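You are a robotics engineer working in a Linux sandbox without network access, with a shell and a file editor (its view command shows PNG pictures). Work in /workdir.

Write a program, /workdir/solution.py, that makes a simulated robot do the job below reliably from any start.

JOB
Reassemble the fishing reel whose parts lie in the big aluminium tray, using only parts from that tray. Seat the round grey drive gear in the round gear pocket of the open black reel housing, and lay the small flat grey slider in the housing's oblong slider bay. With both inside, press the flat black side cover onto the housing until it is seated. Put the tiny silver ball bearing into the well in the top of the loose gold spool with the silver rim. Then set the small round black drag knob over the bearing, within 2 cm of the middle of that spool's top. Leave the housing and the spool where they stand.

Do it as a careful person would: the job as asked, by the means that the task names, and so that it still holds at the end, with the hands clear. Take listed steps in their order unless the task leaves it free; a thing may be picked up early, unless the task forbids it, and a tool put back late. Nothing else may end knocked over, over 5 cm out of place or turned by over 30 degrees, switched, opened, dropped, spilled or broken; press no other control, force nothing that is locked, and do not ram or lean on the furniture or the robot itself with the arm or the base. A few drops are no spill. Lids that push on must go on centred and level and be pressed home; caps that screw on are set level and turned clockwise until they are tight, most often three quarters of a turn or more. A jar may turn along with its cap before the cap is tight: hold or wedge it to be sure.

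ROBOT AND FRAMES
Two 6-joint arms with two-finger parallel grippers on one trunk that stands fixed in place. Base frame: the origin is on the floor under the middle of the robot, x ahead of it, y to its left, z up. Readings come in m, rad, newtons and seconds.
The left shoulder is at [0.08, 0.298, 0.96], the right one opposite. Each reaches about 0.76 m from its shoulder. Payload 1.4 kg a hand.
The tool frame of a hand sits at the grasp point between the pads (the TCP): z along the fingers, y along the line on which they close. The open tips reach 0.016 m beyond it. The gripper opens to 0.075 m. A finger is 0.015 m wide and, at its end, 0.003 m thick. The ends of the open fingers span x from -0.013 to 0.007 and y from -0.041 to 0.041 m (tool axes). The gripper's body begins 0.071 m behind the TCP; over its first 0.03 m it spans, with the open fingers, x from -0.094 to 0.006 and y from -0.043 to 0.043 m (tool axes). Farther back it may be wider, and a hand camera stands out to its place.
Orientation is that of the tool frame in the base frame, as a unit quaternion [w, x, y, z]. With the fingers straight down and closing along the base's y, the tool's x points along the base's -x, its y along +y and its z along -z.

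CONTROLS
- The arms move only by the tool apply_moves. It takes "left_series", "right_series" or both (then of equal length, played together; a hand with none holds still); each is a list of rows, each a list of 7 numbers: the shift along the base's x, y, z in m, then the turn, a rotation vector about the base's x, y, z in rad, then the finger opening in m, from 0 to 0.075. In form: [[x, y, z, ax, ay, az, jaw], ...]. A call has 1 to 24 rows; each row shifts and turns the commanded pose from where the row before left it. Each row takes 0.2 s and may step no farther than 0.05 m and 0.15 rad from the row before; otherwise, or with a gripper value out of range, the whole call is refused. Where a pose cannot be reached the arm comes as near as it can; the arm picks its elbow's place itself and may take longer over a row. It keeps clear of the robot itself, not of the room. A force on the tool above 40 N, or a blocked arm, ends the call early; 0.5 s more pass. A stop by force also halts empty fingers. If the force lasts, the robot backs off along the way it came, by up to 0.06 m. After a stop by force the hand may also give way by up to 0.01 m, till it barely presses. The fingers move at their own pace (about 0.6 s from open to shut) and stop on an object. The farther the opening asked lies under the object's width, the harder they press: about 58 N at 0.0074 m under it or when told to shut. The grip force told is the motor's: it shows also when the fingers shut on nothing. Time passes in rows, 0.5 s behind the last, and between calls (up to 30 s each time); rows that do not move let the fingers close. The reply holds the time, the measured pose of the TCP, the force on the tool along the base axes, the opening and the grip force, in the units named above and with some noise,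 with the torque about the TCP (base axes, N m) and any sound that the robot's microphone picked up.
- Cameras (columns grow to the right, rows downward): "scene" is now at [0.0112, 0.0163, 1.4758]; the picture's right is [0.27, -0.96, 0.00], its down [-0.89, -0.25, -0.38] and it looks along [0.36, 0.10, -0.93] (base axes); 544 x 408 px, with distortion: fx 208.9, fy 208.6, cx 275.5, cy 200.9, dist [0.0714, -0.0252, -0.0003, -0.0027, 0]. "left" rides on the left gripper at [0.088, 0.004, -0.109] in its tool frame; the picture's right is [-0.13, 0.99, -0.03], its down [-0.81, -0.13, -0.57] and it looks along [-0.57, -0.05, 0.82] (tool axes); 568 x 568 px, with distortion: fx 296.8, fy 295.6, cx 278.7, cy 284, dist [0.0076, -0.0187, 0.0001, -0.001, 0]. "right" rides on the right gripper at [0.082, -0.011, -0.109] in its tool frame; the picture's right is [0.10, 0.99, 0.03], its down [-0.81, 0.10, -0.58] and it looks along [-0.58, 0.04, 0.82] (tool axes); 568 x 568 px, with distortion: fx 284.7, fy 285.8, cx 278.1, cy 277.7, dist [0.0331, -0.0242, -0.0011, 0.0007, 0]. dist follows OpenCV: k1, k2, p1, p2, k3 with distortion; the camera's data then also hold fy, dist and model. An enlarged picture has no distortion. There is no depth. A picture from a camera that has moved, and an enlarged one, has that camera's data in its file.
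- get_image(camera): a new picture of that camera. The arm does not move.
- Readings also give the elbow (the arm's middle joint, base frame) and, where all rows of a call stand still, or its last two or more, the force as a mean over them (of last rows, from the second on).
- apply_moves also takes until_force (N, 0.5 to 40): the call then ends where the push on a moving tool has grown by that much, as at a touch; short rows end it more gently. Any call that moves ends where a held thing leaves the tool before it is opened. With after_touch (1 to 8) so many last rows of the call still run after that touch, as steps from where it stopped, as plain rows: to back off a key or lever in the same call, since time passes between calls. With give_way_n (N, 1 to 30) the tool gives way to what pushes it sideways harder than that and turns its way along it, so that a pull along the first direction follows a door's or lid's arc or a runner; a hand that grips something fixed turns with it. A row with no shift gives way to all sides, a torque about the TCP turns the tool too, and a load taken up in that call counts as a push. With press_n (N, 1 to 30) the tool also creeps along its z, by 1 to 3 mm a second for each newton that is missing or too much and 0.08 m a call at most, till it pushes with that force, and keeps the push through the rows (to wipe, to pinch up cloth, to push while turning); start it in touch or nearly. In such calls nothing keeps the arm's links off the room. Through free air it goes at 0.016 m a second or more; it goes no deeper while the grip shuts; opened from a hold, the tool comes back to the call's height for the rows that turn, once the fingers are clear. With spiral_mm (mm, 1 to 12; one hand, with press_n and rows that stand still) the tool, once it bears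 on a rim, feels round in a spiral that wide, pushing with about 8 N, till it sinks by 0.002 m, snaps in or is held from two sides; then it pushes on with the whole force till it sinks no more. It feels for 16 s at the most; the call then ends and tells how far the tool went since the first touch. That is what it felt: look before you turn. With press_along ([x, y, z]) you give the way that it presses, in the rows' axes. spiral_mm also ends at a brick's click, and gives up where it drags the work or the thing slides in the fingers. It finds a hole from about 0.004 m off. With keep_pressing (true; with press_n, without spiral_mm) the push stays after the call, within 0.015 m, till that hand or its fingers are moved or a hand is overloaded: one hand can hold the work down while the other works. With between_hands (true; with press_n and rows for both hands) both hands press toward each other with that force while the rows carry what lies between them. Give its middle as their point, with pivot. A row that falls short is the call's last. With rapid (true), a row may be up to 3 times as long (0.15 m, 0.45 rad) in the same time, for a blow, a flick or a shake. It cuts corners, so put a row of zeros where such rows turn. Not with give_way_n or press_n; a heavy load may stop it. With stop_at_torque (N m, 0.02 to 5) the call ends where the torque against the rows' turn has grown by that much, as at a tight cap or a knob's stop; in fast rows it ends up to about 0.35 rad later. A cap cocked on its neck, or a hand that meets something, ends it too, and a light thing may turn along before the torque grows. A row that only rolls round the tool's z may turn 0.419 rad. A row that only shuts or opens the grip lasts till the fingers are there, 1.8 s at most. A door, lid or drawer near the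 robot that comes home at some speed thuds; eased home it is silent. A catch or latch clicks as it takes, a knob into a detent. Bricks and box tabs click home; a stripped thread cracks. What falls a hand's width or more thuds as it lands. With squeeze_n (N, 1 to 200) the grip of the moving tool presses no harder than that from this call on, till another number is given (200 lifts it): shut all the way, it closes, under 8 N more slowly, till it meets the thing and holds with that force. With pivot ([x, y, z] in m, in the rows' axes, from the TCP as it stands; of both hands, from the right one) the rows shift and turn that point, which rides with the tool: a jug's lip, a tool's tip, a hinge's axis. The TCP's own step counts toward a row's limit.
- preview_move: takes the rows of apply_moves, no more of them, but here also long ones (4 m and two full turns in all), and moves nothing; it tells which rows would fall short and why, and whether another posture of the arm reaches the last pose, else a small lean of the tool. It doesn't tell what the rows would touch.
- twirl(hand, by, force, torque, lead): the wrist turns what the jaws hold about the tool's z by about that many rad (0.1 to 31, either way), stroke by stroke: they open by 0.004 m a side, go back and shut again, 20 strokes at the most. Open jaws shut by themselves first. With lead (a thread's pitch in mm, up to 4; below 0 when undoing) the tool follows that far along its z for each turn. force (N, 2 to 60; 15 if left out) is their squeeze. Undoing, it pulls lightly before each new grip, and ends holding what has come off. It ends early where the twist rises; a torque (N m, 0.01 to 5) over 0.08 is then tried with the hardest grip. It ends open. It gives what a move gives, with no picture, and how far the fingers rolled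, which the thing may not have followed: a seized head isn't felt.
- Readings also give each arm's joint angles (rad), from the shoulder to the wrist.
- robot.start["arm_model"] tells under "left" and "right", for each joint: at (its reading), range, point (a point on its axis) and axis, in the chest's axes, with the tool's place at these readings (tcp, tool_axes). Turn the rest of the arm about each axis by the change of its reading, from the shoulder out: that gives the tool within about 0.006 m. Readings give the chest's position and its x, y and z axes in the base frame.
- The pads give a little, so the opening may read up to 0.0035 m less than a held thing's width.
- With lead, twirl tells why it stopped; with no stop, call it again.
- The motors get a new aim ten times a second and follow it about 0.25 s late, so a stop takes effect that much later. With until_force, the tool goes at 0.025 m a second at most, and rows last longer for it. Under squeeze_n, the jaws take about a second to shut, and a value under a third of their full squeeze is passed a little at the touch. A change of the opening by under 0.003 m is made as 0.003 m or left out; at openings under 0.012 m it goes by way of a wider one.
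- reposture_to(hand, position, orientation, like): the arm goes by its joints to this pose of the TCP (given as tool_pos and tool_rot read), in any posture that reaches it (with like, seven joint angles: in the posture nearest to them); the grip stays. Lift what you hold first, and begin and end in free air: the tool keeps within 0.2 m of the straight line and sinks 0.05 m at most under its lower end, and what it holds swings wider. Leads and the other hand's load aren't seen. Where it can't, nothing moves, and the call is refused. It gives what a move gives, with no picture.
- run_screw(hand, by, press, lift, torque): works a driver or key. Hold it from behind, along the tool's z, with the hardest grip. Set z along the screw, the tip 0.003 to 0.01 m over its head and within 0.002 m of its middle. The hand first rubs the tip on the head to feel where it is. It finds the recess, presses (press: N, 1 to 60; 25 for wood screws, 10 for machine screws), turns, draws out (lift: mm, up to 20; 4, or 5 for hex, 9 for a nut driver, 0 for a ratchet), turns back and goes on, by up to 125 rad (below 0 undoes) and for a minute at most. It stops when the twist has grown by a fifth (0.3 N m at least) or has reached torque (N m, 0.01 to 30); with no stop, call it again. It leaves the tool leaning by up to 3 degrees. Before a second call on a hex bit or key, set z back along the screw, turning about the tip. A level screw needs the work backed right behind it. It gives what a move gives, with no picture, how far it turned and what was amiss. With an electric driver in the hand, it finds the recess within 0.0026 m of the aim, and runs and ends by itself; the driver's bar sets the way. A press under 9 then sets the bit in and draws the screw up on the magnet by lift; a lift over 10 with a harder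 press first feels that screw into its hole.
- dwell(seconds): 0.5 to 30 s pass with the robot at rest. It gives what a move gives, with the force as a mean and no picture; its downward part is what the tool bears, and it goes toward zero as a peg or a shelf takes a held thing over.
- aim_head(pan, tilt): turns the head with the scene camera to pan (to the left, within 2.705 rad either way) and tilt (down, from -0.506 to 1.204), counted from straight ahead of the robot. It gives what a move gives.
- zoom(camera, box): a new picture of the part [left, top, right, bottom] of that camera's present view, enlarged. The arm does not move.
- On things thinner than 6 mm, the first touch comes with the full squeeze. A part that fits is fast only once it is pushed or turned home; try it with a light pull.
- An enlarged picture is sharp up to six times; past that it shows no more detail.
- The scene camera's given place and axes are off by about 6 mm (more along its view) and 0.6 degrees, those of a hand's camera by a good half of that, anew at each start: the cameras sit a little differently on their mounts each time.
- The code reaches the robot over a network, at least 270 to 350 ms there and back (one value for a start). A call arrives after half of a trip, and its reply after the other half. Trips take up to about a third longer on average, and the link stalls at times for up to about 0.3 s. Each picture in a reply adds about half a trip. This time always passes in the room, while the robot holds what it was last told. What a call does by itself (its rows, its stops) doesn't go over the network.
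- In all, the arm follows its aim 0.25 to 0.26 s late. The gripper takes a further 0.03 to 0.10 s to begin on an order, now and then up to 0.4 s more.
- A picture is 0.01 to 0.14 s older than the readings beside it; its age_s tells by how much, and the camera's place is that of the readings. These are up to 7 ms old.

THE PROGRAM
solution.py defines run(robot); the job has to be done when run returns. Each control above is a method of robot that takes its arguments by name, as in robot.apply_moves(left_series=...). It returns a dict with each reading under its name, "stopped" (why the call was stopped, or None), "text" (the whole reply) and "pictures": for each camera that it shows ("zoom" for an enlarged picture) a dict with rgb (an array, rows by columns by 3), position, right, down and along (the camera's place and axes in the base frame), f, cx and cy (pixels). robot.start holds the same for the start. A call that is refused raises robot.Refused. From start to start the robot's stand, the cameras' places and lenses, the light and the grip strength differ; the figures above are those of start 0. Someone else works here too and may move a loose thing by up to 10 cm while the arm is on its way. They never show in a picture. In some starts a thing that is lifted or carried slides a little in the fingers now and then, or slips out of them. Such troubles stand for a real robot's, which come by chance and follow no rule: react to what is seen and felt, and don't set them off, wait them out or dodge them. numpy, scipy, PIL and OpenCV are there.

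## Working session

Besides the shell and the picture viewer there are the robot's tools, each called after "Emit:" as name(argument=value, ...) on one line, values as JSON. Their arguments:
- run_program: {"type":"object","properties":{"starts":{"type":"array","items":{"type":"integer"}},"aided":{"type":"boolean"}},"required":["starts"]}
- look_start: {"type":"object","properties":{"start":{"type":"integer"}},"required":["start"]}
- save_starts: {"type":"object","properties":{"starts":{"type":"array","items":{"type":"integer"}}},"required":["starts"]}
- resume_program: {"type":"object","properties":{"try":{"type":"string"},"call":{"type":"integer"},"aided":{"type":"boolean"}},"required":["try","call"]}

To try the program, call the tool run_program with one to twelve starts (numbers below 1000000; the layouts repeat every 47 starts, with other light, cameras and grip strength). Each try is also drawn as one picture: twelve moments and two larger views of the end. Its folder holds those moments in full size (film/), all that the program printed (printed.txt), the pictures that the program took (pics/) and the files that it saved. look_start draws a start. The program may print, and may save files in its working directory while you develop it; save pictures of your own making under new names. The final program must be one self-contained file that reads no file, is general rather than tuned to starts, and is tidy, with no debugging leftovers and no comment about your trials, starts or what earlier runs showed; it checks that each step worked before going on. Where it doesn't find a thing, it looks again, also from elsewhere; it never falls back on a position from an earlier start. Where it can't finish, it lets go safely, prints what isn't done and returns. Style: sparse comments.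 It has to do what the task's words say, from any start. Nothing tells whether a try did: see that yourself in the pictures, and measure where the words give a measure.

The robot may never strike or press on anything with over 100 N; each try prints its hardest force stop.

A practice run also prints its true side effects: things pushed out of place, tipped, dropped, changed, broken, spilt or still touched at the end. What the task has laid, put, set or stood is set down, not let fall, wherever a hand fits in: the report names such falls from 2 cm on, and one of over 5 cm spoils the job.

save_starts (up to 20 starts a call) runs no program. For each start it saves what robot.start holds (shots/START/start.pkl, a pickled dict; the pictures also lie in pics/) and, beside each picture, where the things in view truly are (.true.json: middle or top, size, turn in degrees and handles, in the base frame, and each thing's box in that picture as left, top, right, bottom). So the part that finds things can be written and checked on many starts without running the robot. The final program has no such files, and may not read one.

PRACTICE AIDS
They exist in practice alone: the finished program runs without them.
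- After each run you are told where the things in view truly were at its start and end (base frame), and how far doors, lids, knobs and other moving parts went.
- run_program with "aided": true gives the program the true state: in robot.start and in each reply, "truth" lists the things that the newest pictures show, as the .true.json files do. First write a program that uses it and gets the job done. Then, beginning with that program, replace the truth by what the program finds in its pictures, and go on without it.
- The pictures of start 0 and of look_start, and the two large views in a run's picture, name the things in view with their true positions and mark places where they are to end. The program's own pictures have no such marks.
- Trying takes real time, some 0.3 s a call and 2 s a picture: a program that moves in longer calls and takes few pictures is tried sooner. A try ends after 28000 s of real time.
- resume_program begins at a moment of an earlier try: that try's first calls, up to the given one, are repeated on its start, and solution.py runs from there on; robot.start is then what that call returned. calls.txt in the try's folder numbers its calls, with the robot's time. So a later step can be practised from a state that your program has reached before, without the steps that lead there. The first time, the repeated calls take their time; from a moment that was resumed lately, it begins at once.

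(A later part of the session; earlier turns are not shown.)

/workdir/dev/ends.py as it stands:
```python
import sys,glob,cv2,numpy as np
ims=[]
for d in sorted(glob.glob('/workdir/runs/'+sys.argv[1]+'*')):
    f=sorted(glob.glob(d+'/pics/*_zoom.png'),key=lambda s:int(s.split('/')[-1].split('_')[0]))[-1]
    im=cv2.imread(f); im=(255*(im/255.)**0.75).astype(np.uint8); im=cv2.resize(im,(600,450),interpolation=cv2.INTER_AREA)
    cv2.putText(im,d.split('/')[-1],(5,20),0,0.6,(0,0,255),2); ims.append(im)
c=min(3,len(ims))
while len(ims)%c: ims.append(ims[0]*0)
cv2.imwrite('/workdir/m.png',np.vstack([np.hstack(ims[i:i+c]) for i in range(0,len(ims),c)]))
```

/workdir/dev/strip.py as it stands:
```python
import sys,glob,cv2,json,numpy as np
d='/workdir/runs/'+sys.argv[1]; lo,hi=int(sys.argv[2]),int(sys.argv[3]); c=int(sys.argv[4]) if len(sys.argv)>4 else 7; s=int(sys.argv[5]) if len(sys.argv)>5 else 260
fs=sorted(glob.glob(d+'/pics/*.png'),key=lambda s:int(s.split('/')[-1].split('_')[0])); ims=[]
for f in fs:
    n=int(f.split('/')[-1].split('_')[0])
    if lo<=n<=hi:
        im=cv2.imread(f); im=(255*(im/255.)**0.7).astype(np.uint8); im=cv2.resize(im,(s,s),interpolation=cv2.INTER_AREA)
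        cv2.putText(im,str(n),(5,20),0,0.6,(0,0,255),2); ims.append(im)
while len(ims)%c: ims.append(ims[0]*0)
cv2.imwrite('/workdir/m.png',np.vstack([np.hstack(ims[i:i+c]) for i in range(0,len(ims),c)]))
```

Emit:
run_program(starts=[226,273,320,123,170,47,49,51,57,63,68,73])

```text
start 226: the program ran to its end; ended at 494 s after 212 calls; force stops 0; side effects: none; picture: runs/037_start226/film.png
truly, at the start (base frame, m): main drive gear middle [0.537, -0.182, 0.767], turned 27.0 degrees; gear pocket top [0.531, -0.022, 0.761], turned -121.0 degrees; oscillation slider middle [0.539, -0.069, 0.763], turned -107.0 degrees; slider bay top [0.541, -0.007, 0.766], turned -121.0 degrees; open reel housing middle [0.507, -0.025, 0.767], turned -121.0 degrees; large ball bearing middle [0.354, -0.077, 0.761], turned -67.0 degrees; gold spool well top [0.376, 0.048, 0.782], turned -94.0 degrees; loose drag knob middle [0.428, -0.033, 0.764], turned 175.0 degrees; gold spool middle [0.376, 0.048, 0.775], turned -95.0 degrees; reel side cover middle [0.376, -0.028, 0.763], turned -95.0 degrees; folded used tissue middle [0.457, 0.036, 0.761], its own corners [[0.454, 0.069, 0.759], [0.451, 0.069, 0.759], [0.451, 0.068, 0.76], [0.454, 0.068, 0.76]], 29% lying open; green handled pliers handle middle [0.348, -0.443, 0.761], turned to 0.0 degrees (shut 0.0, open 32.0); greasy tissue shred middle [0.346, -0.112, 0.762], turned -134.0 degrees; green handled pliers middle [0.358, -0.432, 0.761], turned 178.0 degrees; greasy tissue shred middle [0.407, -0.097, 0.762], turned -177.0 degrees; aluminium work tray middle [0.437, -0.082, 0.769], turned -95.0 degrees
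truly, at the end (base frame, m): main drive gear middle [0.53, -0.023, 0.77], turned 59.0 degrees; gear pocket top [0.53, -0.023, 0.761], turned -121.0 degrees; oscillation slider middle [0.539, -0.008, 0.77], turned -122.0 degrees; slider bay top [0.54, -0.008, 0.766], turned -121.0 degrees; open reel housing middle [0.506, -0.026, 0.767], turned -121.0 degrees; large ball bearing middle [0.376, 0.05, 0.784], turned -52.0 degrees; gold spool well top [0.376, 0.048, 0.782], turned -95.0 degrees; loose drag knob middle [0.376, 0.048, 0.796], turned 178.0 degrees; gold spool middle [0.376, 0.048, 0.775], turned -95.0 degrees; stubby screwdriver middle [0.373, -0.326, 0.768], turned -154.0 degrees; green handled pliers middle [0.358, -0.432, 0.761], turned 178.0 degrees; small blue pliers middle [0.407, -0.394, 0.76], turned 163.0 degrees; green handled pliers handle middle [0.348, -0.443, 0.761], turned to 0.0 degrees (shut 0.0, open 32.0); small blue pliers handle middle [0.396, -0.401, 0.761], turned to 0.0 degrees (shut 0.0, open 32.0); sandpaper strip middle [0.323, -0.225, 0.759], turned -68.0 degrees; sandpaper strip middle [0.334, -0.221, 0.759], turned -123.0 degrees
truly, parts that move: green handled pliers handle turns from 0 (shut) to 32 (open) degrees: 0 at the start, 0 to 0 on the way, 0 at the end; small blue pliers handle turns from 0 (shut) to 32 (open) degrees: 0 at the start, 0 to 0 on the way, 0 at the end; blue banded reel crank turns from 0 (shut) to 360 (open) degrees: 0 at the start, 0 to 0 on the way, 0 at the end; yellow lined reel crank turns from 0 (shut) to 360 (open) degrees: 0 at the start, 0 to 0 on the way, 0 at the end; multitool handle turns from 42 (shut) to 0 (open) degrees: 0 at the start, 0 to 0 on the way, 0 at the end
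The reel is assembled.

start 273: the program ran to its end; ended at 526 s after 234 calls; force stops 0; side effects: none; picture: runs/037_start273/film.png
truly, at the start (base frame, m): main drive gear middle [0.537, -0.182, 0.776], turned 27.0 degrees; gear pocket top [0.531, -0.022, 0.77], turned -121.0 degrees; oscillation slider middle [0.539, -0.069, 0.772], turned -107.0 degrees; slider bay top [0.541, -0.007, 0.775], turned -121.0 degrees; open reel housing middle [0.507, -0.025, 0.776], turned -121.0 degrees; large ball bearing middle [0.354, -0.077, 0.77], turned -67.0 degrees; gold spool well top [0.376, 0.048, 0.791], turned -94.0 degrees; loose drag knob middle [0.428, -0.033, 0.773], turned 175.0 degrees; gold spool middle [0.376, 0.048, 0.784], turned -95.0 degrees; sandpaper strip middle [0.338, -0.207, 0.768], turned -167.0 degrees; sandpaper strip middle [0.334, -0.221, 0.768], turned -123.0 degrees; sandpaper strip middle [0.326, -0.218, 0.768], turned -63.0 degrees; sandpaper strip middle [0.323, -0.225, 0.768], turned -68.0 degrees; sandpaper strip middle [0.317, -0.201, 0.768], turned -59.0 degrees; sandpaper strip middle [0.343, -0.197, 0.768], turned -106.0 degrees; sandpaper strip middle [0.324, -0.194, 0.768], turned -65.0 degrees
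truly, at the end (base frame, m): main drive gear middle [0.526, -0.024, 0.779], turned 59.0 degrees; gear pocket top [0.526, -0.024, 0.77], turned -121.0 degrees; oscillation slider middle [0.537, -0.008, 0.779], turned 60.0 degrees; slider bay top [0.537, -0.009, 0.775], turned -121.0 degrees; open reel housing middle [0.503, -0.027, 0.776], turned -121.0 degrees; large ball bearing middle [0.376, 0.046, 0.793], turned -33.0 degrees; gold spool well top [0.376, 0.048, 0.791], turned -95.0 degrees; loose drag knob middle [0.376, 0.049, 0.805], turned 178.0 degrees; gold spool middle [0.376, 0.048, 0.784], turned -95.0 degrees; stubby screwdriver middle [0.373, -0.326, 0.777], turned -154.0 degrees; green handled pliers middle [0.358, -0.432, 0.77], turned 178.0 degrees; small blue pliers middle [0.407, -0.394, 0.769], turned 163.0 degrees; green handled pliers handle middle [0.348, -0.443, 0.77], turned to 0.0 degrees (shut 0.0, open 32.0); small blue pliers handle middle [0.396, -0.401, 0.77], turned to 0.0 degrees (shut 0.0, open 32.0); sandpaper strip middle [0.323, -0.225, 0.768], turned -68.0 degrees; sandpaper strip middle [0.334, -0.221, 0.768], turned -124.0 degrees
truly, parts that move: green handled pliers handle turns from 0 (shut) to 32 (open) degrees: 0 at the start, 0 to 0 on the way, 0 at the end; small blue pliers handle turns from 0 (shut) to 32 (open) degrees: 0 at the start, 0 to 0 on the way, 0 at the end; blue banded reel crank turns from 0 (shut) to 360 (open) degrees: 0 at the start, 0 to 0 on the way, 0 at the end
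The reel is assembled.

start 320: the program ran to its end; ended at 601 s after 257 calls; force stops 0; side effects: none; picture: runs/037_start320/film.png
truly, at the start (base frame, m): main drive gear middle [0.537, -0.182, 0.761], turned 27.0 degrees; gear pocket top [0.531, -0.022, 0.755], turned -121.0 degrees; oscillation slider middle [0.539, -0.069, 0.756], turned -107.0 degrees; slider bay top [0.541, -0.007, 0.76], turned -121.0 degrees; open reel housing middle [0.507, -0.025, 0.761], turned -121.0 degrees; large ball bearing middle [0.354, -0.077, 0.754], turned -67.0 degrees; gold spool well top [0.376, 0.048, 0.775], turned -94.0 degrees; loose drag knob middle [0.428, -0.033, 0.757], turned 175.0 degrees; gold spool middle [0.376, 0.048, 0.768], turned -95.0 degrees; sandpaper strip middle [0.317, -0.201, 0.753], turned -59.0 degrees; sandpaper strip middle [0.324, -0.194, 0.753], turned -65.0 degrees; sandpaper strip middle [0.329, -0.182, 0.753], turned -106.0 degrees; sandpaper strip middle [0.326, -0.218, 0.753], turned -63.0 degrees; sandpaper strip middle [0.323, -0.225, 0.753], turned -68.0 degrees; sandpaper strip middle [0.338, -0.207, 0.753], turned -167.0 degrees; sandpaper strip middle [0.345, -0.18, 0.753], turned -59.0 degrees
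truly, at the end (base frame, m): main drive gear middle [0.527, -0.024, 0.763], turned 59.0 degrees; gear pocket top [0.527, -0.024, 0.755], turned -122.0 degrees; oscillation slider middle [0.538, -0.009, 0.764], turned -122.0 degrees; slider bay top [0.537, -0.009, 0.76], turned -122.0 degrees; open reel housing middle [0.503, -0.027, 0.761], turned -122.0 degrees; large ball bearing middle [0.375, 0.049, 0.777], turned -54.0 degrees; gold spool well top [0.376, 0.048, 0.775], turned -95.0 degrees; loose drag knob middle [0.376, 0.048, 0.789], turned 175.0 degrees; gold spool middle [0.376, 0.048, 0.768], turned -95.0 degrees; stubby screwdriver middle [0.373, -0.326, 0.762], turned -154.0 degrees; green handled pliers middle [0.358, -0.432, 0.755], turned 178.0 degrees; small blue pliers middle [0.407, -0.394, 0.754], turned 163.0 degrees; green handled pliers handle middle [0.348, -0.443, 0.755], turned to 0.0 degrees (shut 0.0, open 32.0); small blue pliers handle middle [0.396, -0.401, 0.754], turned to 0.0 degrees (shut 0.0, open 32.0); sandpaper strip middle [0.323, -0.225, 0.753], turned -68.0 degrees; sandpaper strip middle [0.334, -0.221, 0.753], turned -123.0 degrees
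truly, parts that move: green handled pliers handle turns from 0 (shut) to 32 (open) degrees: 0 at the start, 0 to 0 on the way, 0 at the end; small blue pliers handle turns from 0 (shut) to 32 (open) degrees: 0 at the start, 0 to 0 on the way, 0 at the end; blue banded reel crank turns from 0 (shut) to 360 (open) degrees: 0 at the start, 0 to 0 on the way, 0 at the end; yellow lined reel crank turns from 0 (shut) to 360 (open) degrees: 0 at the start, 0 to 0 on the way, 0 at the end; multitool handle turns from 42 (shut) to 0 (open) degrees: 0 at the start, 0 to 0 on the way, 0 at the end
Setback: the slider is not where it was expected.
The reel is assembled.

start 123: the program ran to its end; ended at 616 s after 256 calls; force stops 0; side effects: none; picture: runs/037_start123/film.png
truly, at the start (base frame, m): main drive gear middle [0.555, -0.119, 0.767], turned -85.0 degrees; gear pocket top [0.539, 0.041, 0.761], turned -117.0 degrees; oscillation slider middle [0.55, -0.007, 0.763], turned 121.0 degrees; slider bay top [0.548, 0.056, 0.766], turned -117.0 degrees; open reel housing middle [0.515, 0.036, 0.768], turned -117.0 degrees; large ball bearing middle [0.363, -0.022, 0.761], turned -65.0 degrees; gold spool well top [0.38, 0.102, 0.782], turned -91.0 degrees; loose drag knob middle [0.437, 0.024, 0.764], turned -47.0 degrees; gold spool middle [0.38, 0.102, 0.775], turned -91.0 degrees; sandpaper strip middle [0.358, -0.156, 0.76], turned -164.0 degrees; sandpaper strip middle [0.355, -0.17, 0.759], turned -120.0 degrees; sandpaper strip middle [0.362, -0.145, 0.759], turned -102.0 degrees; sandpaper strip middle [0.346, -0.167, 0.759], turned -59.0 degrees; red screwdriver middle [0.425, -0.114, 0.765], turned -180.0 degrees; sandpaper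 strip middle [0.344, -0.174, 0.759], turned -65.0 degrees; sandpaper strip middle [0.342, -0.143, 0.76], turned -62.0 degrees
truly, at the end (base frame, m): main drive gear middle [0.534, 0.04, 0.77], turned -50.0 degrees; gear pocket top [0.534, 0.04, 0.761], turned -117.0 degrees; oscillation slider middle [0.543, 0.054, 0.771], turned 64.0 degrees; slider bay top [0.543, 0.055, 0.766], turned -117.0 degrees; open reel housing middle [0.511, 0.035, 0.768], turned -117.0 degrees; large ball bearing middle [0.38, 0.102, 0.784], turned -45.0 degrees; gold spool well top [0.38, 0.102, 0.782], turned -91.0 degrees; loose drag knob middle [0.383, 0.102, 0.796], turned -58.0 degrees; gold spool middle [0.38, 0.102, 0.775], turned -91.0 degrees; green handled pliers middle [0.389, -0.363, 0.762], turned 165.0 degrees; green handled pliers handle middle [0.377, -0.371, 0.762], turned to 0.0 degrees (shut 0.0, open 32.0); stubby screwdriver middle [0.389, -0.258, 0.768], turned 178.0 degrees; small blue pliers handle middle [0.427, -0.346, 0.761], turned to 0.0 degrees (shut 0.0, open 32.0); small blue pliers middle [0.438, -0.338, 0.761], turned 167.0 degrees; sandpaper strip middle [0.344, -0.174, 0.759], turned -65.0 degrees; sandpaper strip middle [0.355, -0.17, 0.759], turned -120.0 degrees
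truly, parts that move: green handled pliers handle turns from 0 (shut) to 32 (open) degrees: 0 at the start, 0 to 0 on the way, 0 at the end; small blue pliers handle turns from 0 (shut) to 32 (open) degrees: 0 at the start, 0 to 0 on the way, 0 at the end; blue banded reel crank turns from 0 (shut) to 360 (open) degrees: 0 at the start, 0 to 0 on the way, 0 at the end
Setback: stopped in row 6 (left hand): the held thing left the tool; the commanded pose is now the measured one.
The reel is assembled.

start 170: the program ran to its end; ended at 559 s after 253 calls; force stops 0; side effects: none; picture: runs/037_start170/film.png
truly, at the start (base frame, m): main drive gear middle [0.555, -0.119, 0.78], turned -85.0 degrees; gear pocket top [0.539, 0.041, 0.774], turned -117.0 degrees; oscillation slider middle [0.55, -0.007, 0.776], turned 121.0 degrees; slider bay top [0.548, 0.056, 0.779], turned -117.0 degrees; open reel housing middle [0.515, 0.036, 0.78], turned -117.0 degrees; large ball bearing middle [0.363, -0.022, 0.774], turned -65.0 degrees; gold spool well top [0.38, 0.102, 0.795], turned -91.0 degrees; loose drag knob middle [0.437, 0.024, 0.777], turned -47.0 degrees; gold spool middle [0.38, 0.102, 0.788], turned -91.0 degrees; green handled pliers handle middle [0.377, -0.371, 0.774], turned to 0.0 degrees (shut 0.0, open 32.0); green handled pliers middle [0.389, -0.363, 0.774], turned 165.0 degrees; folded used tissue middle [0.462, 0.094, 0.774], its own corners [[0.456, 0.127, 0.772], [0.454, 0.126, 0.772], [0.454, 0.126, 0.773], [0.457, 0.126, 0.773]], 29% lying open; reel side cover middle [0.385, 0.026, 0.776], turned -91.0 degrees; small blue pliers handle middle [0.427, -0.346, 0.773], turned to 0.0 degrees (shut 0.0, open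 32.0); yellow lined reel crank middle [0.543, 0.184, 0.783], turned to 0.0 degrees (shut 0.0, open 360.0); small blue pliers middle [0.438, -0.338, 0.773], turned 167.0 degrees
truly, at the end (base frame, m): main drive gear middle [0.539, 0.038, 0.783], turned -54.0 degrees; gear pocket top [0.538, 0.037, 0.774], turned -116.0 degrees; oscillation slider middle [0.549, 0.054, 0.783], turned 64.0 degrees; slider bay top [0.547, 0.053, 0.779], turned -116.0 degrees; open reel housing middle [0.515, 0.033, 0.78], turned -116.0 degrees; large ball bearing middle [0.38, 0.101, 0.797], turned -49.0 degrees; gold spool well top [0.381, 0.102, 0.795], turned -91.0 degrees; loose drag knob middle [0.381, 0.102, 0.809], turned -42.0 degrees; gold spool middle [0.381, 0.102, 0.788], turned -91.0 degrees; green handled pliers middle [0.389, -0.363, 0.774], turned 165.0 degrees; green handled pliers handle middle [0.377, -0.371, 0.774], turned to 0.0 degrees (shut 0.0, open 32.0); stubby screwdriver middle [0.389, -0.258, 0.781], turned 178.0 degrees; small blue pliers handle middle [0.427, -0.346, 0.773], turned to 0.0 degrees (shut 0.0, open 32.0); small blue pliers middle [0.438, -0.338, 0.773], turned 167.0 degrees; sandpaper strip middle [0.344, -0.174, 0.772], turned -65.0 degrees; sandpaper strip middle [0.355, -0.17, 0.772], turned -120.0 degrees
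truly, parts that move: green handled pliers handle turns from 0 (shut) to 32 (open) degrees: 0 at the start, 0 to 0 on the way, 0 at the end; small blue pliers handle turns from 0 (shut) to 32 (open) degrees: 0 at the start, 0 to 0 on the way, 0 at the end; yellow lined reel crank turns from 0 (shut) to 360 (open) degrees: 0 at the start, 0 to 0 on the way, 0 at the end; blue banded reel crank turns from 0 (shut) to 360 (open) degrees: 0 at the start, 0 to 0 on the way, 0 at the end
The reel is assembled.

start 47: the program ran to its end; ended at 409 s after 187 calls; force stops 0; side effects: none; picture: runs/037_start47/film.png
truly, at the start (base frame, m): main drive gear middle [0.505, -0.013, 0.773], turned 64.0 degrees; gear pocket top [0.474, 0.145, 0.767], turned -111.0 degrees; oscillation slider middle [0.489, 0.099, 0.768], turned -97.0 degrees; slider bay top [0.482, 0.161, 0.772], turned -111.0 degrees; open reel housing middle [0.451, 0.138, 0.773], turned -111.0 degrees; large ball bearing middle [0.312, 0.065, 0.766], turned -108.0 degrees; gold spool well top [0.31, 0.189, 0.787], turned -85.0 degrees; loose drag knob middle [0.374, 0.118, 0.769], turned -159.0 degrees; gold spool middle [0.31, 0.189, 0.78], turned -85.0 degrees; green handled pliers handle middle [0.365, -0.288, 0.767], turned to 0.0 degrees (shut 0.0, open 32.0); green handled pliers middle [0.374, -0.276, 0.767], turned 180.0 degrees; folded used tissue middle [0.393, 0.19, 0.767], its own corners [[0.384, 0.222, 0.765], [0.381, 0.221, 0.765], [0.381, 0.221, 0.765], [0.384, 0.222, 0.766]], 29% lying open; fresh tissue middle [0.499, -0.434, 0.801], its own corners [[0.548, -0.378, 0.802], [0.428, -0.412, 0.804], [0.45, -0.487, 0.79], [0.57, -0.454, 0.792]], 100%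 lying open; small blue pliers handle middle [0.386, -0.246, 0.766], turned to -0.0 degrees (shut 0.0, open 32.0); reel side cover middle [0.323, 0.114, 0.769], turned -85.0 degrees; yellow lined reel crank middle [0.464, 0.288, 0.775], turned to 0.0 degrees (shut 0.0, open 360.0)
truly, at the end (base frame, m): main drive gear middle [0.471, 0.147, 0.775], turned 45.0 degrees; gear pocket top [0.471, 0.147, 0.767], turned -111.0 degrees; oscillation slider middle [0.481, 0.164, 0.776], turned -113.0 degrees; slider bay top [0.479, 0.164, 0.772], turned -111.0 degrees; open reel housing middle [0.449, 0.14, 0.773], turned -111.0 degrees; large ball bearing middle [0.312, 0.189, 0.789], turned -85.0 degrees; gold spool well top [0.311, 0.19, 0.787], turned -86.0 degrees; loose drag knob middle [0.313, 0.19, 0.801], turned -168.0 degrees; gold spool middle [0.311, 0.19, 0.78], turned -86.0 degrees; green handled pliers handle middle [0.365, -0.288, 0.767], turned to 0.0 degrees (shut 0.0, open 32.0); green handled pliers middle [0.374, -0.276, 0.767], turned 180.0 degrees; small blue pliers handle middle [0.386, -0.246, 0.766], turned to -0.0 degrees (shut 0.0, open 32.0); small blue pliers middle [0.396, -0.237, 0.766], turned 173.0 degrees; yellow lined reel crank middle [0.464, 0.288, 0.775], turned to 0.0 degrees (shut 0.0, open 360.0); stubby screwdriver middle [0.353, -0.17, 0.774], turned 159.0 degrees; claw hammer middle [0.455, -0.316, 0.773], turned -153.0 degrees
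truly, parts that move: green handled pliers handle turns from 0 (shut) to 32 (open) degrees: 0 at the start, 0 to 0 on the way, 0 at the end; small blue pliers handle turns from 0 (shut) to 32 (open) degrees: -0 at the start, -0 to -0 on the way, -0 at the end; yellow lined reel crank turns from 0 (shut) to 360 (open) degrees: 0 at the start, 0 to 0 on the way, 0 at the end; blue banded reel crank turns from 0 (shut) to 360 (open) degrees: 0 at the start, 0 to 0 on the way, 0 at the end; multitool handle turns from 42 (shut) to 0 (open) degrees: 0 at the start, 0 to 0 on the way, 0 at the end
The reel is assembled.

start 49: the program ran to its end; ended at 481 s after 207 calls; force stops 0; side effects: none; picture: runs/037_start49/film.png
truly, at the start (base frame, m): main drive gear middle [0.509, -0.072, 0.761], turned -59.0 degrees; gear pocket top [0.483, 0.087, 0.755], turned -113.0 degrees; oscillation slider middle [0.503, 0.013, 0.757], turned -96.0 degrees; slider bay top [0.491, 0.103, 0.76], turned -113.0 degrees; open reel housing middle [0.46, 0.081, 0.761], turned -113.0 degrees; large ball bearing middle [0.319, 0.012, 0.755], turned -84.0 degrees; gold spool well top [0.321, 0.137, 0.776], turned -87.0 degrees; loose drag knob middle [0.383, 0.063, 0.758], turned 109.0 degrees; gold spool middle [0.321, 0.137, 0.769], turned -87.0 degrees; green handled pliers handle middle [0.354, -0.355, 0.755], turned to 0.0 degrees (shut 0.0, open 32.0); green handled pliers middle [0.36, -0.342, 0.755], turned -169.0 degrees; reel side cover middle [0.331, 0.062, 0.757], turned -87.0 degrees; folded used tissue middle [0.403, 0.135, 0.755], its own corners [[0.396, 0.167, 0.753], [0.393, 0.167, 0.753], [0.393, 0.166, 0.754], [0.396, 0.167, 0.754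]], 29% lying open; small blue pliers handle middle [0.396, -0.306, 0.755], turned to 0.0 degrees (shut 0.0, open 32.0); fresh tissue middle [0.489, -0.492, 0.789], its own corners [[0.54, -0.438, 0.791], [0.419, -0.468, 0.792], [0.438, -0.544, 0.778], [0.559, -0.514, 0.78]], 100% lying open; small blue pliers middle [0.407, -0.297, 0.754], turned 170.0 degrees
truly, at the end (base frame, m): main drive gear middle [0.481, 0.086, 0.764], turned -36.0 degrees; gear pocket top [0.481, 0.086, 0.755], turned -113.0 degrees; oscillation slider middle [0.49, 0.103, 0.764], turned -113.0 degrees; slider bay top [0.489, 0.102, 0.76], turned -113.0 degrees; open reel housing middle [0.458, 0.08, 0.761], turned -113.0 degrees; large ball bearing middle [0.321, 0.138, 0.778], turned -68.0 degrees; gold spool well top [0.321, 0.137, 0.776], turned -87.0 degrees; loose drag knob middle [0.321, 0.137, 0.79], turned 117.0 degrees; gold spool middle [0.321, 0.137, 0.769], turned -87.0 degrees; green handled pliers middle [0.36, -0.342, 0.755], turned -169.0 degrees; green handled pliers handle middle [0.354, -0.355, 0.755], turned to 0.0 degrees (shut 0.0, open 32.0); stubby screwdriver middle [0.368, -0.237, 0.762], turned -175.0 degrees; small blue pliers handle middle [0.396, -0.306, 0.755], turned to 0.0 degrees (shut 0.0, open 32.0); small blue pliers middle [0.407, -0.297, 0.754], turned 170.0 degrees; bottle cap middle [0.576, -0.278, 0.957], turned -87.0 degrees; claw hammer middle [0.449, -0.373, 0.761], turned -155.0 degrees
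truly, parts that move: green handled pliers handle turns from 0 (shut) to 32 (open) degrees: 0 at the start, 0 to 0 on the way, 0 at the end; small blue pliers handle turns from 0 (shut) to 32 (open) degrees: 0 at the start, 0 to 0 on the way, 0 at the end; blue banded reel crank turns from 0 (shut) to 360 (open) degrees: 0 at the start, 0 to 0 on the way, 0 at the end; multitool handle turns from 42 (shut) to 0 (open) degrees: 0.1 at the start, 0.1 to 0.1 on the way, 0.1 at the end
The reel is assembled.

start 51: the program ran to its end; ended at 447 s after 184 calls; force stops 0; side effects: none; picture: runs/037_start51/film.png
truly, at the start (base frame, m): main drive gear middle [0.497, -0.148, 0.776], turned -81.0 degrees; gear pocket top [0.493, 0.013, 0.77], turned -122.0 degrees; oscillation slider middle [0.501, -0.035, 0.772], turned -113.0 degrees; slider bay top [0.504, 0.027, 0.775], turned -122.0 degrees; open reel housing middle [0.47, 0.01, 0.776], turned -122.0 degrees; large ball bearing middle [0.316, -0.042, 0.769], turned -112.0 degrees; gold spool well top [0.341, 0.086, 0.791], turned -96.0 degrees; loose drag knob middle [0.391, 0.004, 0.772], turned 123.0 degrees; gold spool middle [0.341, 0.086, 0.784], turned -96.0 degrees; green handled pliers handle middle [0.31, -0.393, 0.77], turned to 0.0 degrees (shut 0.0, open 32.0); green handled pliers middle [0.32, -0.384, 0.77], turned 170.0 degrees; reel side cover middle [0.339, 0.01, 0.772], turned -96.0 degrees; folded used tissue middle [0.422, 0.072, 0.77], its own corners [[0.419, 0.105, 0.768], [0.416, 0.105, 0.768], [0.416, 0.104, 0.769], [0.419, 0.105, 0.769]], 29% lying open; fresh tissue middle [0.416, -0.561, 0.804], its own corners [[0.474, -0.515, 0.805], [0.35, -0.527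, 0.807], [0.357, -0.605, 0.793], [0.481, -0.593, 0.795]], 100% lying open; small blue pliers handle middle [0.351, -0.364, 0.769], turned to 0.0 degrees (shut 0.0, open 32.0); claw hammer middle [0.393, -0.437, 0.776], turned -163.0 degrees
truly, at the end (base frame, m): main drive gear middle [0.492, 0.01, 0.778], turned -34.0 degrees; gear pocket top [0.491, 0.01, 0.77], turned -121.0 degrees; oscillation slider middle [0.502, 0.026, 0.779], turned -121.0 degrees; slider bay top [0.502, 0.025, 0.775], turned -121.0 degrees; open reel housing middle [0.468, 0.007, 0.776], turned -121.0 degrees; large ball bearing middle [0.342, 0.087, 0.793], turned -96.0 degrees; gold spool well top [0.341, 0.086, 0.791], turned -96.0 degrees; loose drag knob middle [0.341, 0.085, 0.804], turned 128.0 degrees; gold spool middle [0.341, 0.086, 0.784], turned -96.0 degrees; stubby screwdriver middle [0.319, -0.294, 0.777], turned 179.0 degrees; bottle cap middle [0.533, -0.361, 0.972], turned -96.0 degrees; green handled pliers middle [0.32, -0.384, 0.77], turned 170.0 degrees; green handled pliers handle middle [0.31, -0.393, 0.77], turned to 0.0 degrees (shut 0.0, open 32.0); small blue pliers middle [0.362, -0.356, 0.769], turned 162.0 degrees; small blue pliers handle middle [0.351, -0.364, 0.769], turned to 0.0 degrees (shut 0.0, open 32.0); claw hammer middle [0.393, -0.437, 0.776], turned -163.0 degrees
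truly, parts that move: green handled pliers handle turns from 0 (shut) to 32 (open) degrees: 0 at the start, 0 to 0 on the way, 0 at the end; small blue pliers handle turns from 0 (shut) to 32 (open) degrees: 0 at the start, 0 to 0 on the way, 0 at the end; blue banded reel crank turns from 0 (shut) to 360 (open) degrees: 0 at the start, 0 to 0 on the way, 0 at the end; multitool handle turns from 42 (shut) to 0 (open) degrees: 0 at the start, 0 to 0 on the way, 0 at the end
The reel is assembled.

start 57: the program ran to its end; ended at 454 s after 199 calls; force stops 0; side effects: none; picture: runs/037_start57/film.png
truly, at the start (base frame, m): main drive gear middle [0.487, -0.024, 0.767], turned -34.0 degrees; gear pocket top [0.459, 0.134, 0.761], turned -113.0 degrees; oscillation slider middle [0.473, 0.088, 0.763], turned -99.0 degrees; slider bay top [0.467, 0.15, 0.766], turned -113.0 degrees; open reel housing middle [0.436, 0.128, 0.767], turned -113.0 degrees; large ball bearing middle [0.296, 0.057, 0.76], turned 76.0 degrees; gold spool well top [0.297, 0.183, 0.782], turned -87.0 degrees; loose drag knob middle [0.359, 0.11, 0.763], turned 177.0 degrees; gold spool middle [0.297, 0.183, 0.775], turned -87.0 degrees; fresh tissue middle [0.47, -0.445, 0.795], its own corners [[0.521, -0.39, 0.796], [0.4, -0.421, 0.798], [0.42, -0.497, 0.784], [0.54, -0.467, 0.786]], 100% lying open; striped tissue pack middle [0.467, -0.414, 0.774]; folded used tissue middle [0.379, 0.181, 0.761], its own corners [[0.371, 0.214, 0.759], [0.368, 0.213, 0.759], [0.368, 0.213, 0.76], [0.371, 0.213, 0.76]], 29% lying open; reel side cover middle [0.307, 0.108, 0.763], turned -87.0 degrees; yellow lined reel crank middle [0.453, 0.277, 0.77], turned to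 0.0 degrees (shut 0.0, open 360.0); medium flat screwdriver bit middle [0.456, 0.231, 0.762], turned 142.0 degrees; large cross screwdriver bit middle [0.464, 0.207, 0.762], turned -173.0 degrees
truly, at the end (base frame, m): main drive gear middle [0.457, 0.13, 0.769], turned 11.0 degrees; gear pocket top [0.456, 0.13, 0.761], turned -113.0 degrees; oscillation slider middle [0.463, 0.147, 0.77], turned -114.0 degrees; slider bay top [0.464, 0.146, 0.766], turned -113.0 degrees; open reel housing middle [0.434, 0.124, 0.767], turned -113.0 degrees; large ball bearing middle [0.296, 0.184, 0.784], turned 96.0 degrees; gold spool well top [0.297, 0.183, 0.782], turned -87.0 degrees; loose drag knob middle [0.297, 0.183, 0.795], turned -176.0 degrees; gold spool middle [0.297, 0.183, 0.775], turned -87.0 degrees; green handled pliers handle middle [0.34, -0.295, 0.761], turned to 0.0 degrees (shut 0.0, open 32.0); green handled pliers middle [0.349, -0.284, 0.761], turned 179.0 degrees; small blue pliers handle middle [0.376, -0.26, 0.76], turned to 0.0 degrees (shut 0.0, open 32.0); small blue pliers middle [0.386, -0.251, 0.76], turned 171.0 degrees; bottle cap middle [0.556, -0.23, 0.963], turned -87.0 degrees; claw hammer middle [0.429, -0.326, 0.767], turned -155.0 degrees; yellow lined reel crank middle [0.453, 0.277, 0.77], turned to 0.0 degrees (shut 0.0, open 360.0)
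truly, parts that move: yellow lined reel crank turns from 0 (shut) to 360 (open) degrees: 0 at the start, 0 to 0 on the way, 0 at the end; green handled pliers handle turns from 0 (shut) to 32 (open) degrees: 0 at the start, 0 to 0 on the way, 0 at the end; small blue pliers handle turns from 0 (shut) to 32 (open) degrees: 0 at the start, 0 to 0 on the way, 0 at the end; blue banded reel crank turns from 0 (shut) to 360 (open) degrees: 0 at the start, 0 to 0 on the way, 0 at the end; multitool handle turns from 42 (shut) to 0 (open) degrees: 0 at the start, 0 to 0 on the way, 0 at the end
The reel is assembled.

start 63: the program ran to its end; ended at 448 s after 194 calls; force stops 0; side effects: none; picture: runs/037_start63/film.png
truly, at the start (base frame, m): main drive gear middle [0.582, -0.082, 0.765], turned -90.0 degrees; gear pocket top [0.562, 0.077, 0.759], turned -116.0 degrees; oscillation slider middle [0.58, 0.02, 0.76], turned -91.0 degrees; slider bay top [0.571, 0.093, 0.764], turned -116.0 degrees; open reel housing middle [0.539, 0.072, 0.765], turned -116.0 degrees; large ball bearing middle [0.389, 0.006, 0.758], turned 93.0 degrees; gold spool well top [0.403, 0.135, 0.779], turned -90.0 degrees; loose drag knob middle [0.461, 0.059, 0.761], turned 104.0 degrees; gold spool middle [0.403, 0.135, 0.772], turned -90.0 degrees; sandpaper strip middle [0.364, -0.119, 0.757], turned -54.0 degrees; sandpaper strip middle [0.37, -0.11, 0.757], turned -61.0 degrees; sandpaper strip middle [0.372, -0.141, 0.757], turned -64.0 degrees; sandpaper strip middle [0.375, -0.099, 0.757], turned -101.0 degrees; sandpaper strip middle [0.375, -0.134, 0.757], turned -58.0 degrees; sandpaper strip middle [0.386, -0.123, 0.757], turned -163.0 degrees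; sandpaper strip middle [0.383, -0.137, 0.757], turned -119.0 degrees
truly, at the end (base frame, m): main drive gear middle [0.561, 0.077, 0.767], turned -75.0 degrees; gear pocket top [0.561, 0.077, 0.759], turned -116.0 degrees; oscillation slider middle [0.571, 0.094, 0.768], turned -116.0 degrees; slider bay top [0.57, 0.093, 0.764], turned -116.0 degrees; open reel housing middle [0.538, 0.072, 0.765], turned -116.0 degrees; large ball bearing middle [0.403, 0.137, 0.781], turned 109.0 degrees; gold spool well top [0.404, 0.136, 0.779], turned -90.0 degrees; loose drag knob middle [0.403, 0.137, 0.793], turned 110.0 degrees; gold spool middle [0.404, 0.136, 0.772], turned -90.0 degrees; green handled pliers handle middle [0.421, -0.345, 0.759], turned to 0.0 degrees (shut 0.0, open 32.0); green handled pliers middle [0.431, -0.335, 0.759], turned 176.0 degrees; stubby screwdriver middle [0.427, -0.234, 0.766], turned 172.0 degrees; small blue pliers handle middle [0.459, -0.311, 0.758], turned to 0.0 degrees (shut 0.0, open 32.0); small blue pliers middle [0.47, -0.303, 0.758], turned 168.0 degrees; sandpaper strip middle [0.372, -0.141, 0.757], turned -64.0 degrees; claw hammer middle [0.508, -0.38, 0.765], turned -158.0 degrees
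truly, parts that move: green handled pliers handle turns from 0 (shut) to 32 (open) degrees: 0 at the start, 0 to 0 on the way, 0 at the end; small blue pliers handle turns from 0 (shut) to 32 (open) degrees: 0 at the start, 0 to 0 on the way, 0 at the end; blue banded reel crank turns from 0 (shut) to 360 (open) degrees: 0 at the start, 0 to 0 on the way, 0 at the end; multitool handle turns from 42 (shut) to 0 (open) degrees: 0 at the start, 0 to 0 on the way, 0 at the end
The reel is assembled.

start 68: the program ran to its end; ended at 521 s after 223 calls; force stops 0; side effects: none; picture: runs/037_start68/film.png
truly, at the start (base frame, m): main drive gear middle [0.583, -0.021, 0.761], turned 114.0 degrees; gear pocket top [0.548, 0.136, 0.755], turned -110.0 degrees; oscillation slider middle [0.574, 0.067, 0.757], turned 110.0 degrees; slider bay top [0.556, 0.152, 0.76], turned -110.0 degrees; open reel housing middle [0.526, 0.129, 0.761], turned -110.0 degrees; large ball bearing middle [0.382, 0.054, 0.755], turned -94.0 degrees; gold spool well top [0.384, 0.177, 0.776], turned -84.0 degrees; loose drag knob middle [0.449, 0.107, 0.758], turned 174.0 degrees; gold spool middle [0.384, 0.177, 0.769], turned -84.0 degrees; folded used tissue middle [0.466, 0.18, 0.755], its own corners [[0.457, 0.211, 0.753], [0.454, 0.211, 0.753], [0.454, 0.21, 0.754], [0.457, 0.211, 0.754]], 29% lying open; yellow lined reel crank middle [0.536, 0.279, 0.764], turned to 0.0 degrees (shut 0.0, open 360.0); reel side cover middle [0.398, 0.103, 0.757], turned -84.0 degrees; medium flat screwdriver bit middle [0.541, 0.233, 0.756], turned 145.0 degrees; large cross screwdriver bit middle [0.55, 0.209, 0.756], turned -170.0 degrees; bit extension middle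 [0.564, 0.209, 0.757], turned -82.0 degrees; green handled pliers handle middle [0.448, -0.298, 0.755], turned to 0.0 degrees (shut 0.0, open 32.0)
truly, at the end (base frame, m): main drive gear middle [0.546, 0.135, 0.764], turned 127.0 degrees; gear pocket top [0.546, 0.135, 0.755], turned -110.0 degrees; oscillation slider middle [0.553, 0.151, 0.764], turned 71.0 degrees; slider bay top [0.553, 0.151, 0.76], turned -110.0 degrees; open reel housing middle [0.524, 0.127, 0.761], turned -110.0 degrees; large ball bearing middle [0.383, 0.177, 0.778], turned -78.0 degrees; gold spool well top [0.384, 0.176, 0.776], turned -84.0 degrees; loose drag knob middle [0.385, 0.175, 0.79], turned -180.0 degrees; gold spool middle [0.384, 0.176, 0.769], turned -84.0 degrees; green handled pliers handle middle [0.448, -0.298, 0.755], turned to 0.0 degrees (shut 0.0, open 32.0); green handled pliers middle [0.457, -0.287, 0.755], turned -179.0 degrees; stubby screwdriver middle [0.456, -0.191, 0.762], turned -156.0 degrees; small blue pliers handle middle [0.483, -0.261, 0.755], turned to 0.0 degrees (shut 0.0, open 32.0); small blue pliers middle [0.493, -0.252, 0.755], turned 174.0 degrees; folded used tissue middle [0.466, 0.18, 0.755], its own corners [[0.457, 0.212, 0.753], [0.454, 0.211, 0.753], [0.454, 0.21, 0.754], [0.457, 0.211, 0.754]], 28% lying open; yellow lined reel crank middle [0.536, 0.279, 0.764], turned to 0.0 degrees (shut 0.0, open 360.0)
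truly, parts that move: yellow lined reel crank turns from 0 (shut) to 360 (open) degrees: 0 at the start, 0 to 0 on the way, 0 at the end; green handled pliers handle turns from 0 (shut) to 32 (open) degrees: 0 at the start, 0 to 0 on the way, 0 at the end; small blue pliers handle turns from 0 (shut) to 32 (open) degrees: 0 at the start, 0 to 0 on the way, 0 at the end; blue banded reel crank turns from 0 (shut) to 360 (open) degrees: 0 at the start, 0 to 0 on the way, 0 at the end
The reel is assembled.

start 73: the program ran to its end; ended at 562 s after 249 calls; force stops 0; side effects: none; picture: runs/037_start73/film.png
truly, at the start (base frame, m): main drive gear middle [0.563, -0.161, 0.773], turned -16.0 degrees; gear pocket top [0.556, -0.001, 0.767], turned -120.0 degrees; oscillation slider middle [0.571, -0.051, 0.769], turned 112.0 degrees; slider bay top [0.566, 0.014, 0.772], turned -120.0 degrees; open reel housing middle [0.533, -0.004, 0.774], turned -120.0 degrees; large ball bearing middle [0.385, -0.057, 0.767], turned -86.0 degrees; gold spool well top [0.402, 0.069, 0.788], turned -94.0 degrees; loose drag knob middle [0.453, -0.012, 0.77], turned -13.0 degrees; gold spool middle [0.402, 0.069, 0.781], turned -94.0 degrees; green handled pliers handle middle [0.381, -0.411, 0.768], turned to 0.0 degrees (shut 0.0, open 32.0); fresh tissue middle [0.491, -0.576, 0.801], its own corners [[0.548, -0.529, 0.803], [0.424, -0.543, 0.805], [0.433, -0.621, 0.79], [0.557, -0.607, 0.792]], 100% lying open; green handled pliers middle [0.392, -0.401, 0.768], turned 171.0 degrees; reel side cover middle [0.402, -0.007, 0.769], turned -94.0 degrees; striped tissue pack middle [0.492, -0.545, 0.78]; folded used tissue middle [0.483, 0.057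, 0.767], its own corners [[0.479, 0.09, 0.765], [0.476, 0.09, 0.766], [0.476, 0.089, 0.766], [0.479, 0.089, 0.767]], 29% lying open; claw hammer middle [0.465, -0.453, 0.773], turned -162.0 degrees
truly, at the end (base frame, m): main drive gear middle [0.554, 0.0, 0.776], turned 12.0 degrees; gear pocket top [0.554, 0.0, 0.767], turned -118.0 degrees; oscillation slider middle [0.566, 0.014, 0.776], turned 61.0 degrees; slider bay top [0.564, 0.016, 0.772], turned -118.0 degrees; open reel housing middle [0.531, -0.004, 0.774], turned -118.0 degrees; large ball bearing middle [0.403, 0.069, 0.79], turned -71.0 degrees; gold spool well top [0.402, 0.069, 0.788], turned -95.0 degrees; loose drag knob middle [0.401, 0.068, 0.802], turned -8.0 degrees; gold spool middle [0.402, 0.069, 0.781], turned -95.0 degrees; stubby screwdriver middle [0.397, -0.305, 0.774], turned -172.0 degrees; green handled pliers middle [0.392, -0.401, 0.768], turned 171.0 degrees; green handled pliers handle middle [0.381, -0.411, 0.768], turned to 0.0 degrees (shut 0.0, open 32.0); small blue pliers middle [0.433, -0.373, 0.767], turned 163.0 degrees; small blue pliers handle middle [0.421, -0.38, 0.767], turned to 0.0 degrees (shut 0.0, open 32.0); sandpaper strip middle [0.349, -0.204, 0.765], turned -68.0 degrees; sandpaper strip middle [0.36, -0.201, 0.765], turned -123.0 degrees
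truly, parts that move: green handled pliers handle turns from 0 (shut) to 32 (open) degrees: 0 at the start, 0 to 0 on the way, 0 at the end; small blue pliers handle turns from 0 (shut) to 32 (open) degrees: 0 at the start, 0 to 0 on the way, 0 at the end; blue banded reel crank turns from 0 (shut) to 360 (open) degrees: 0 at the start, 0 to 0 on the way, 0 at the end
The reel is assembled.
```

```bash
cd /workdir && python3 dev/strip.py 037_start123 56 215 9 200; cp m.png m1.png; python3 dev/strip.py 037_start320 56 160 9 200; cp m.png m2.png; python3 dev/ends.py 037
```

```text
(no output)
```

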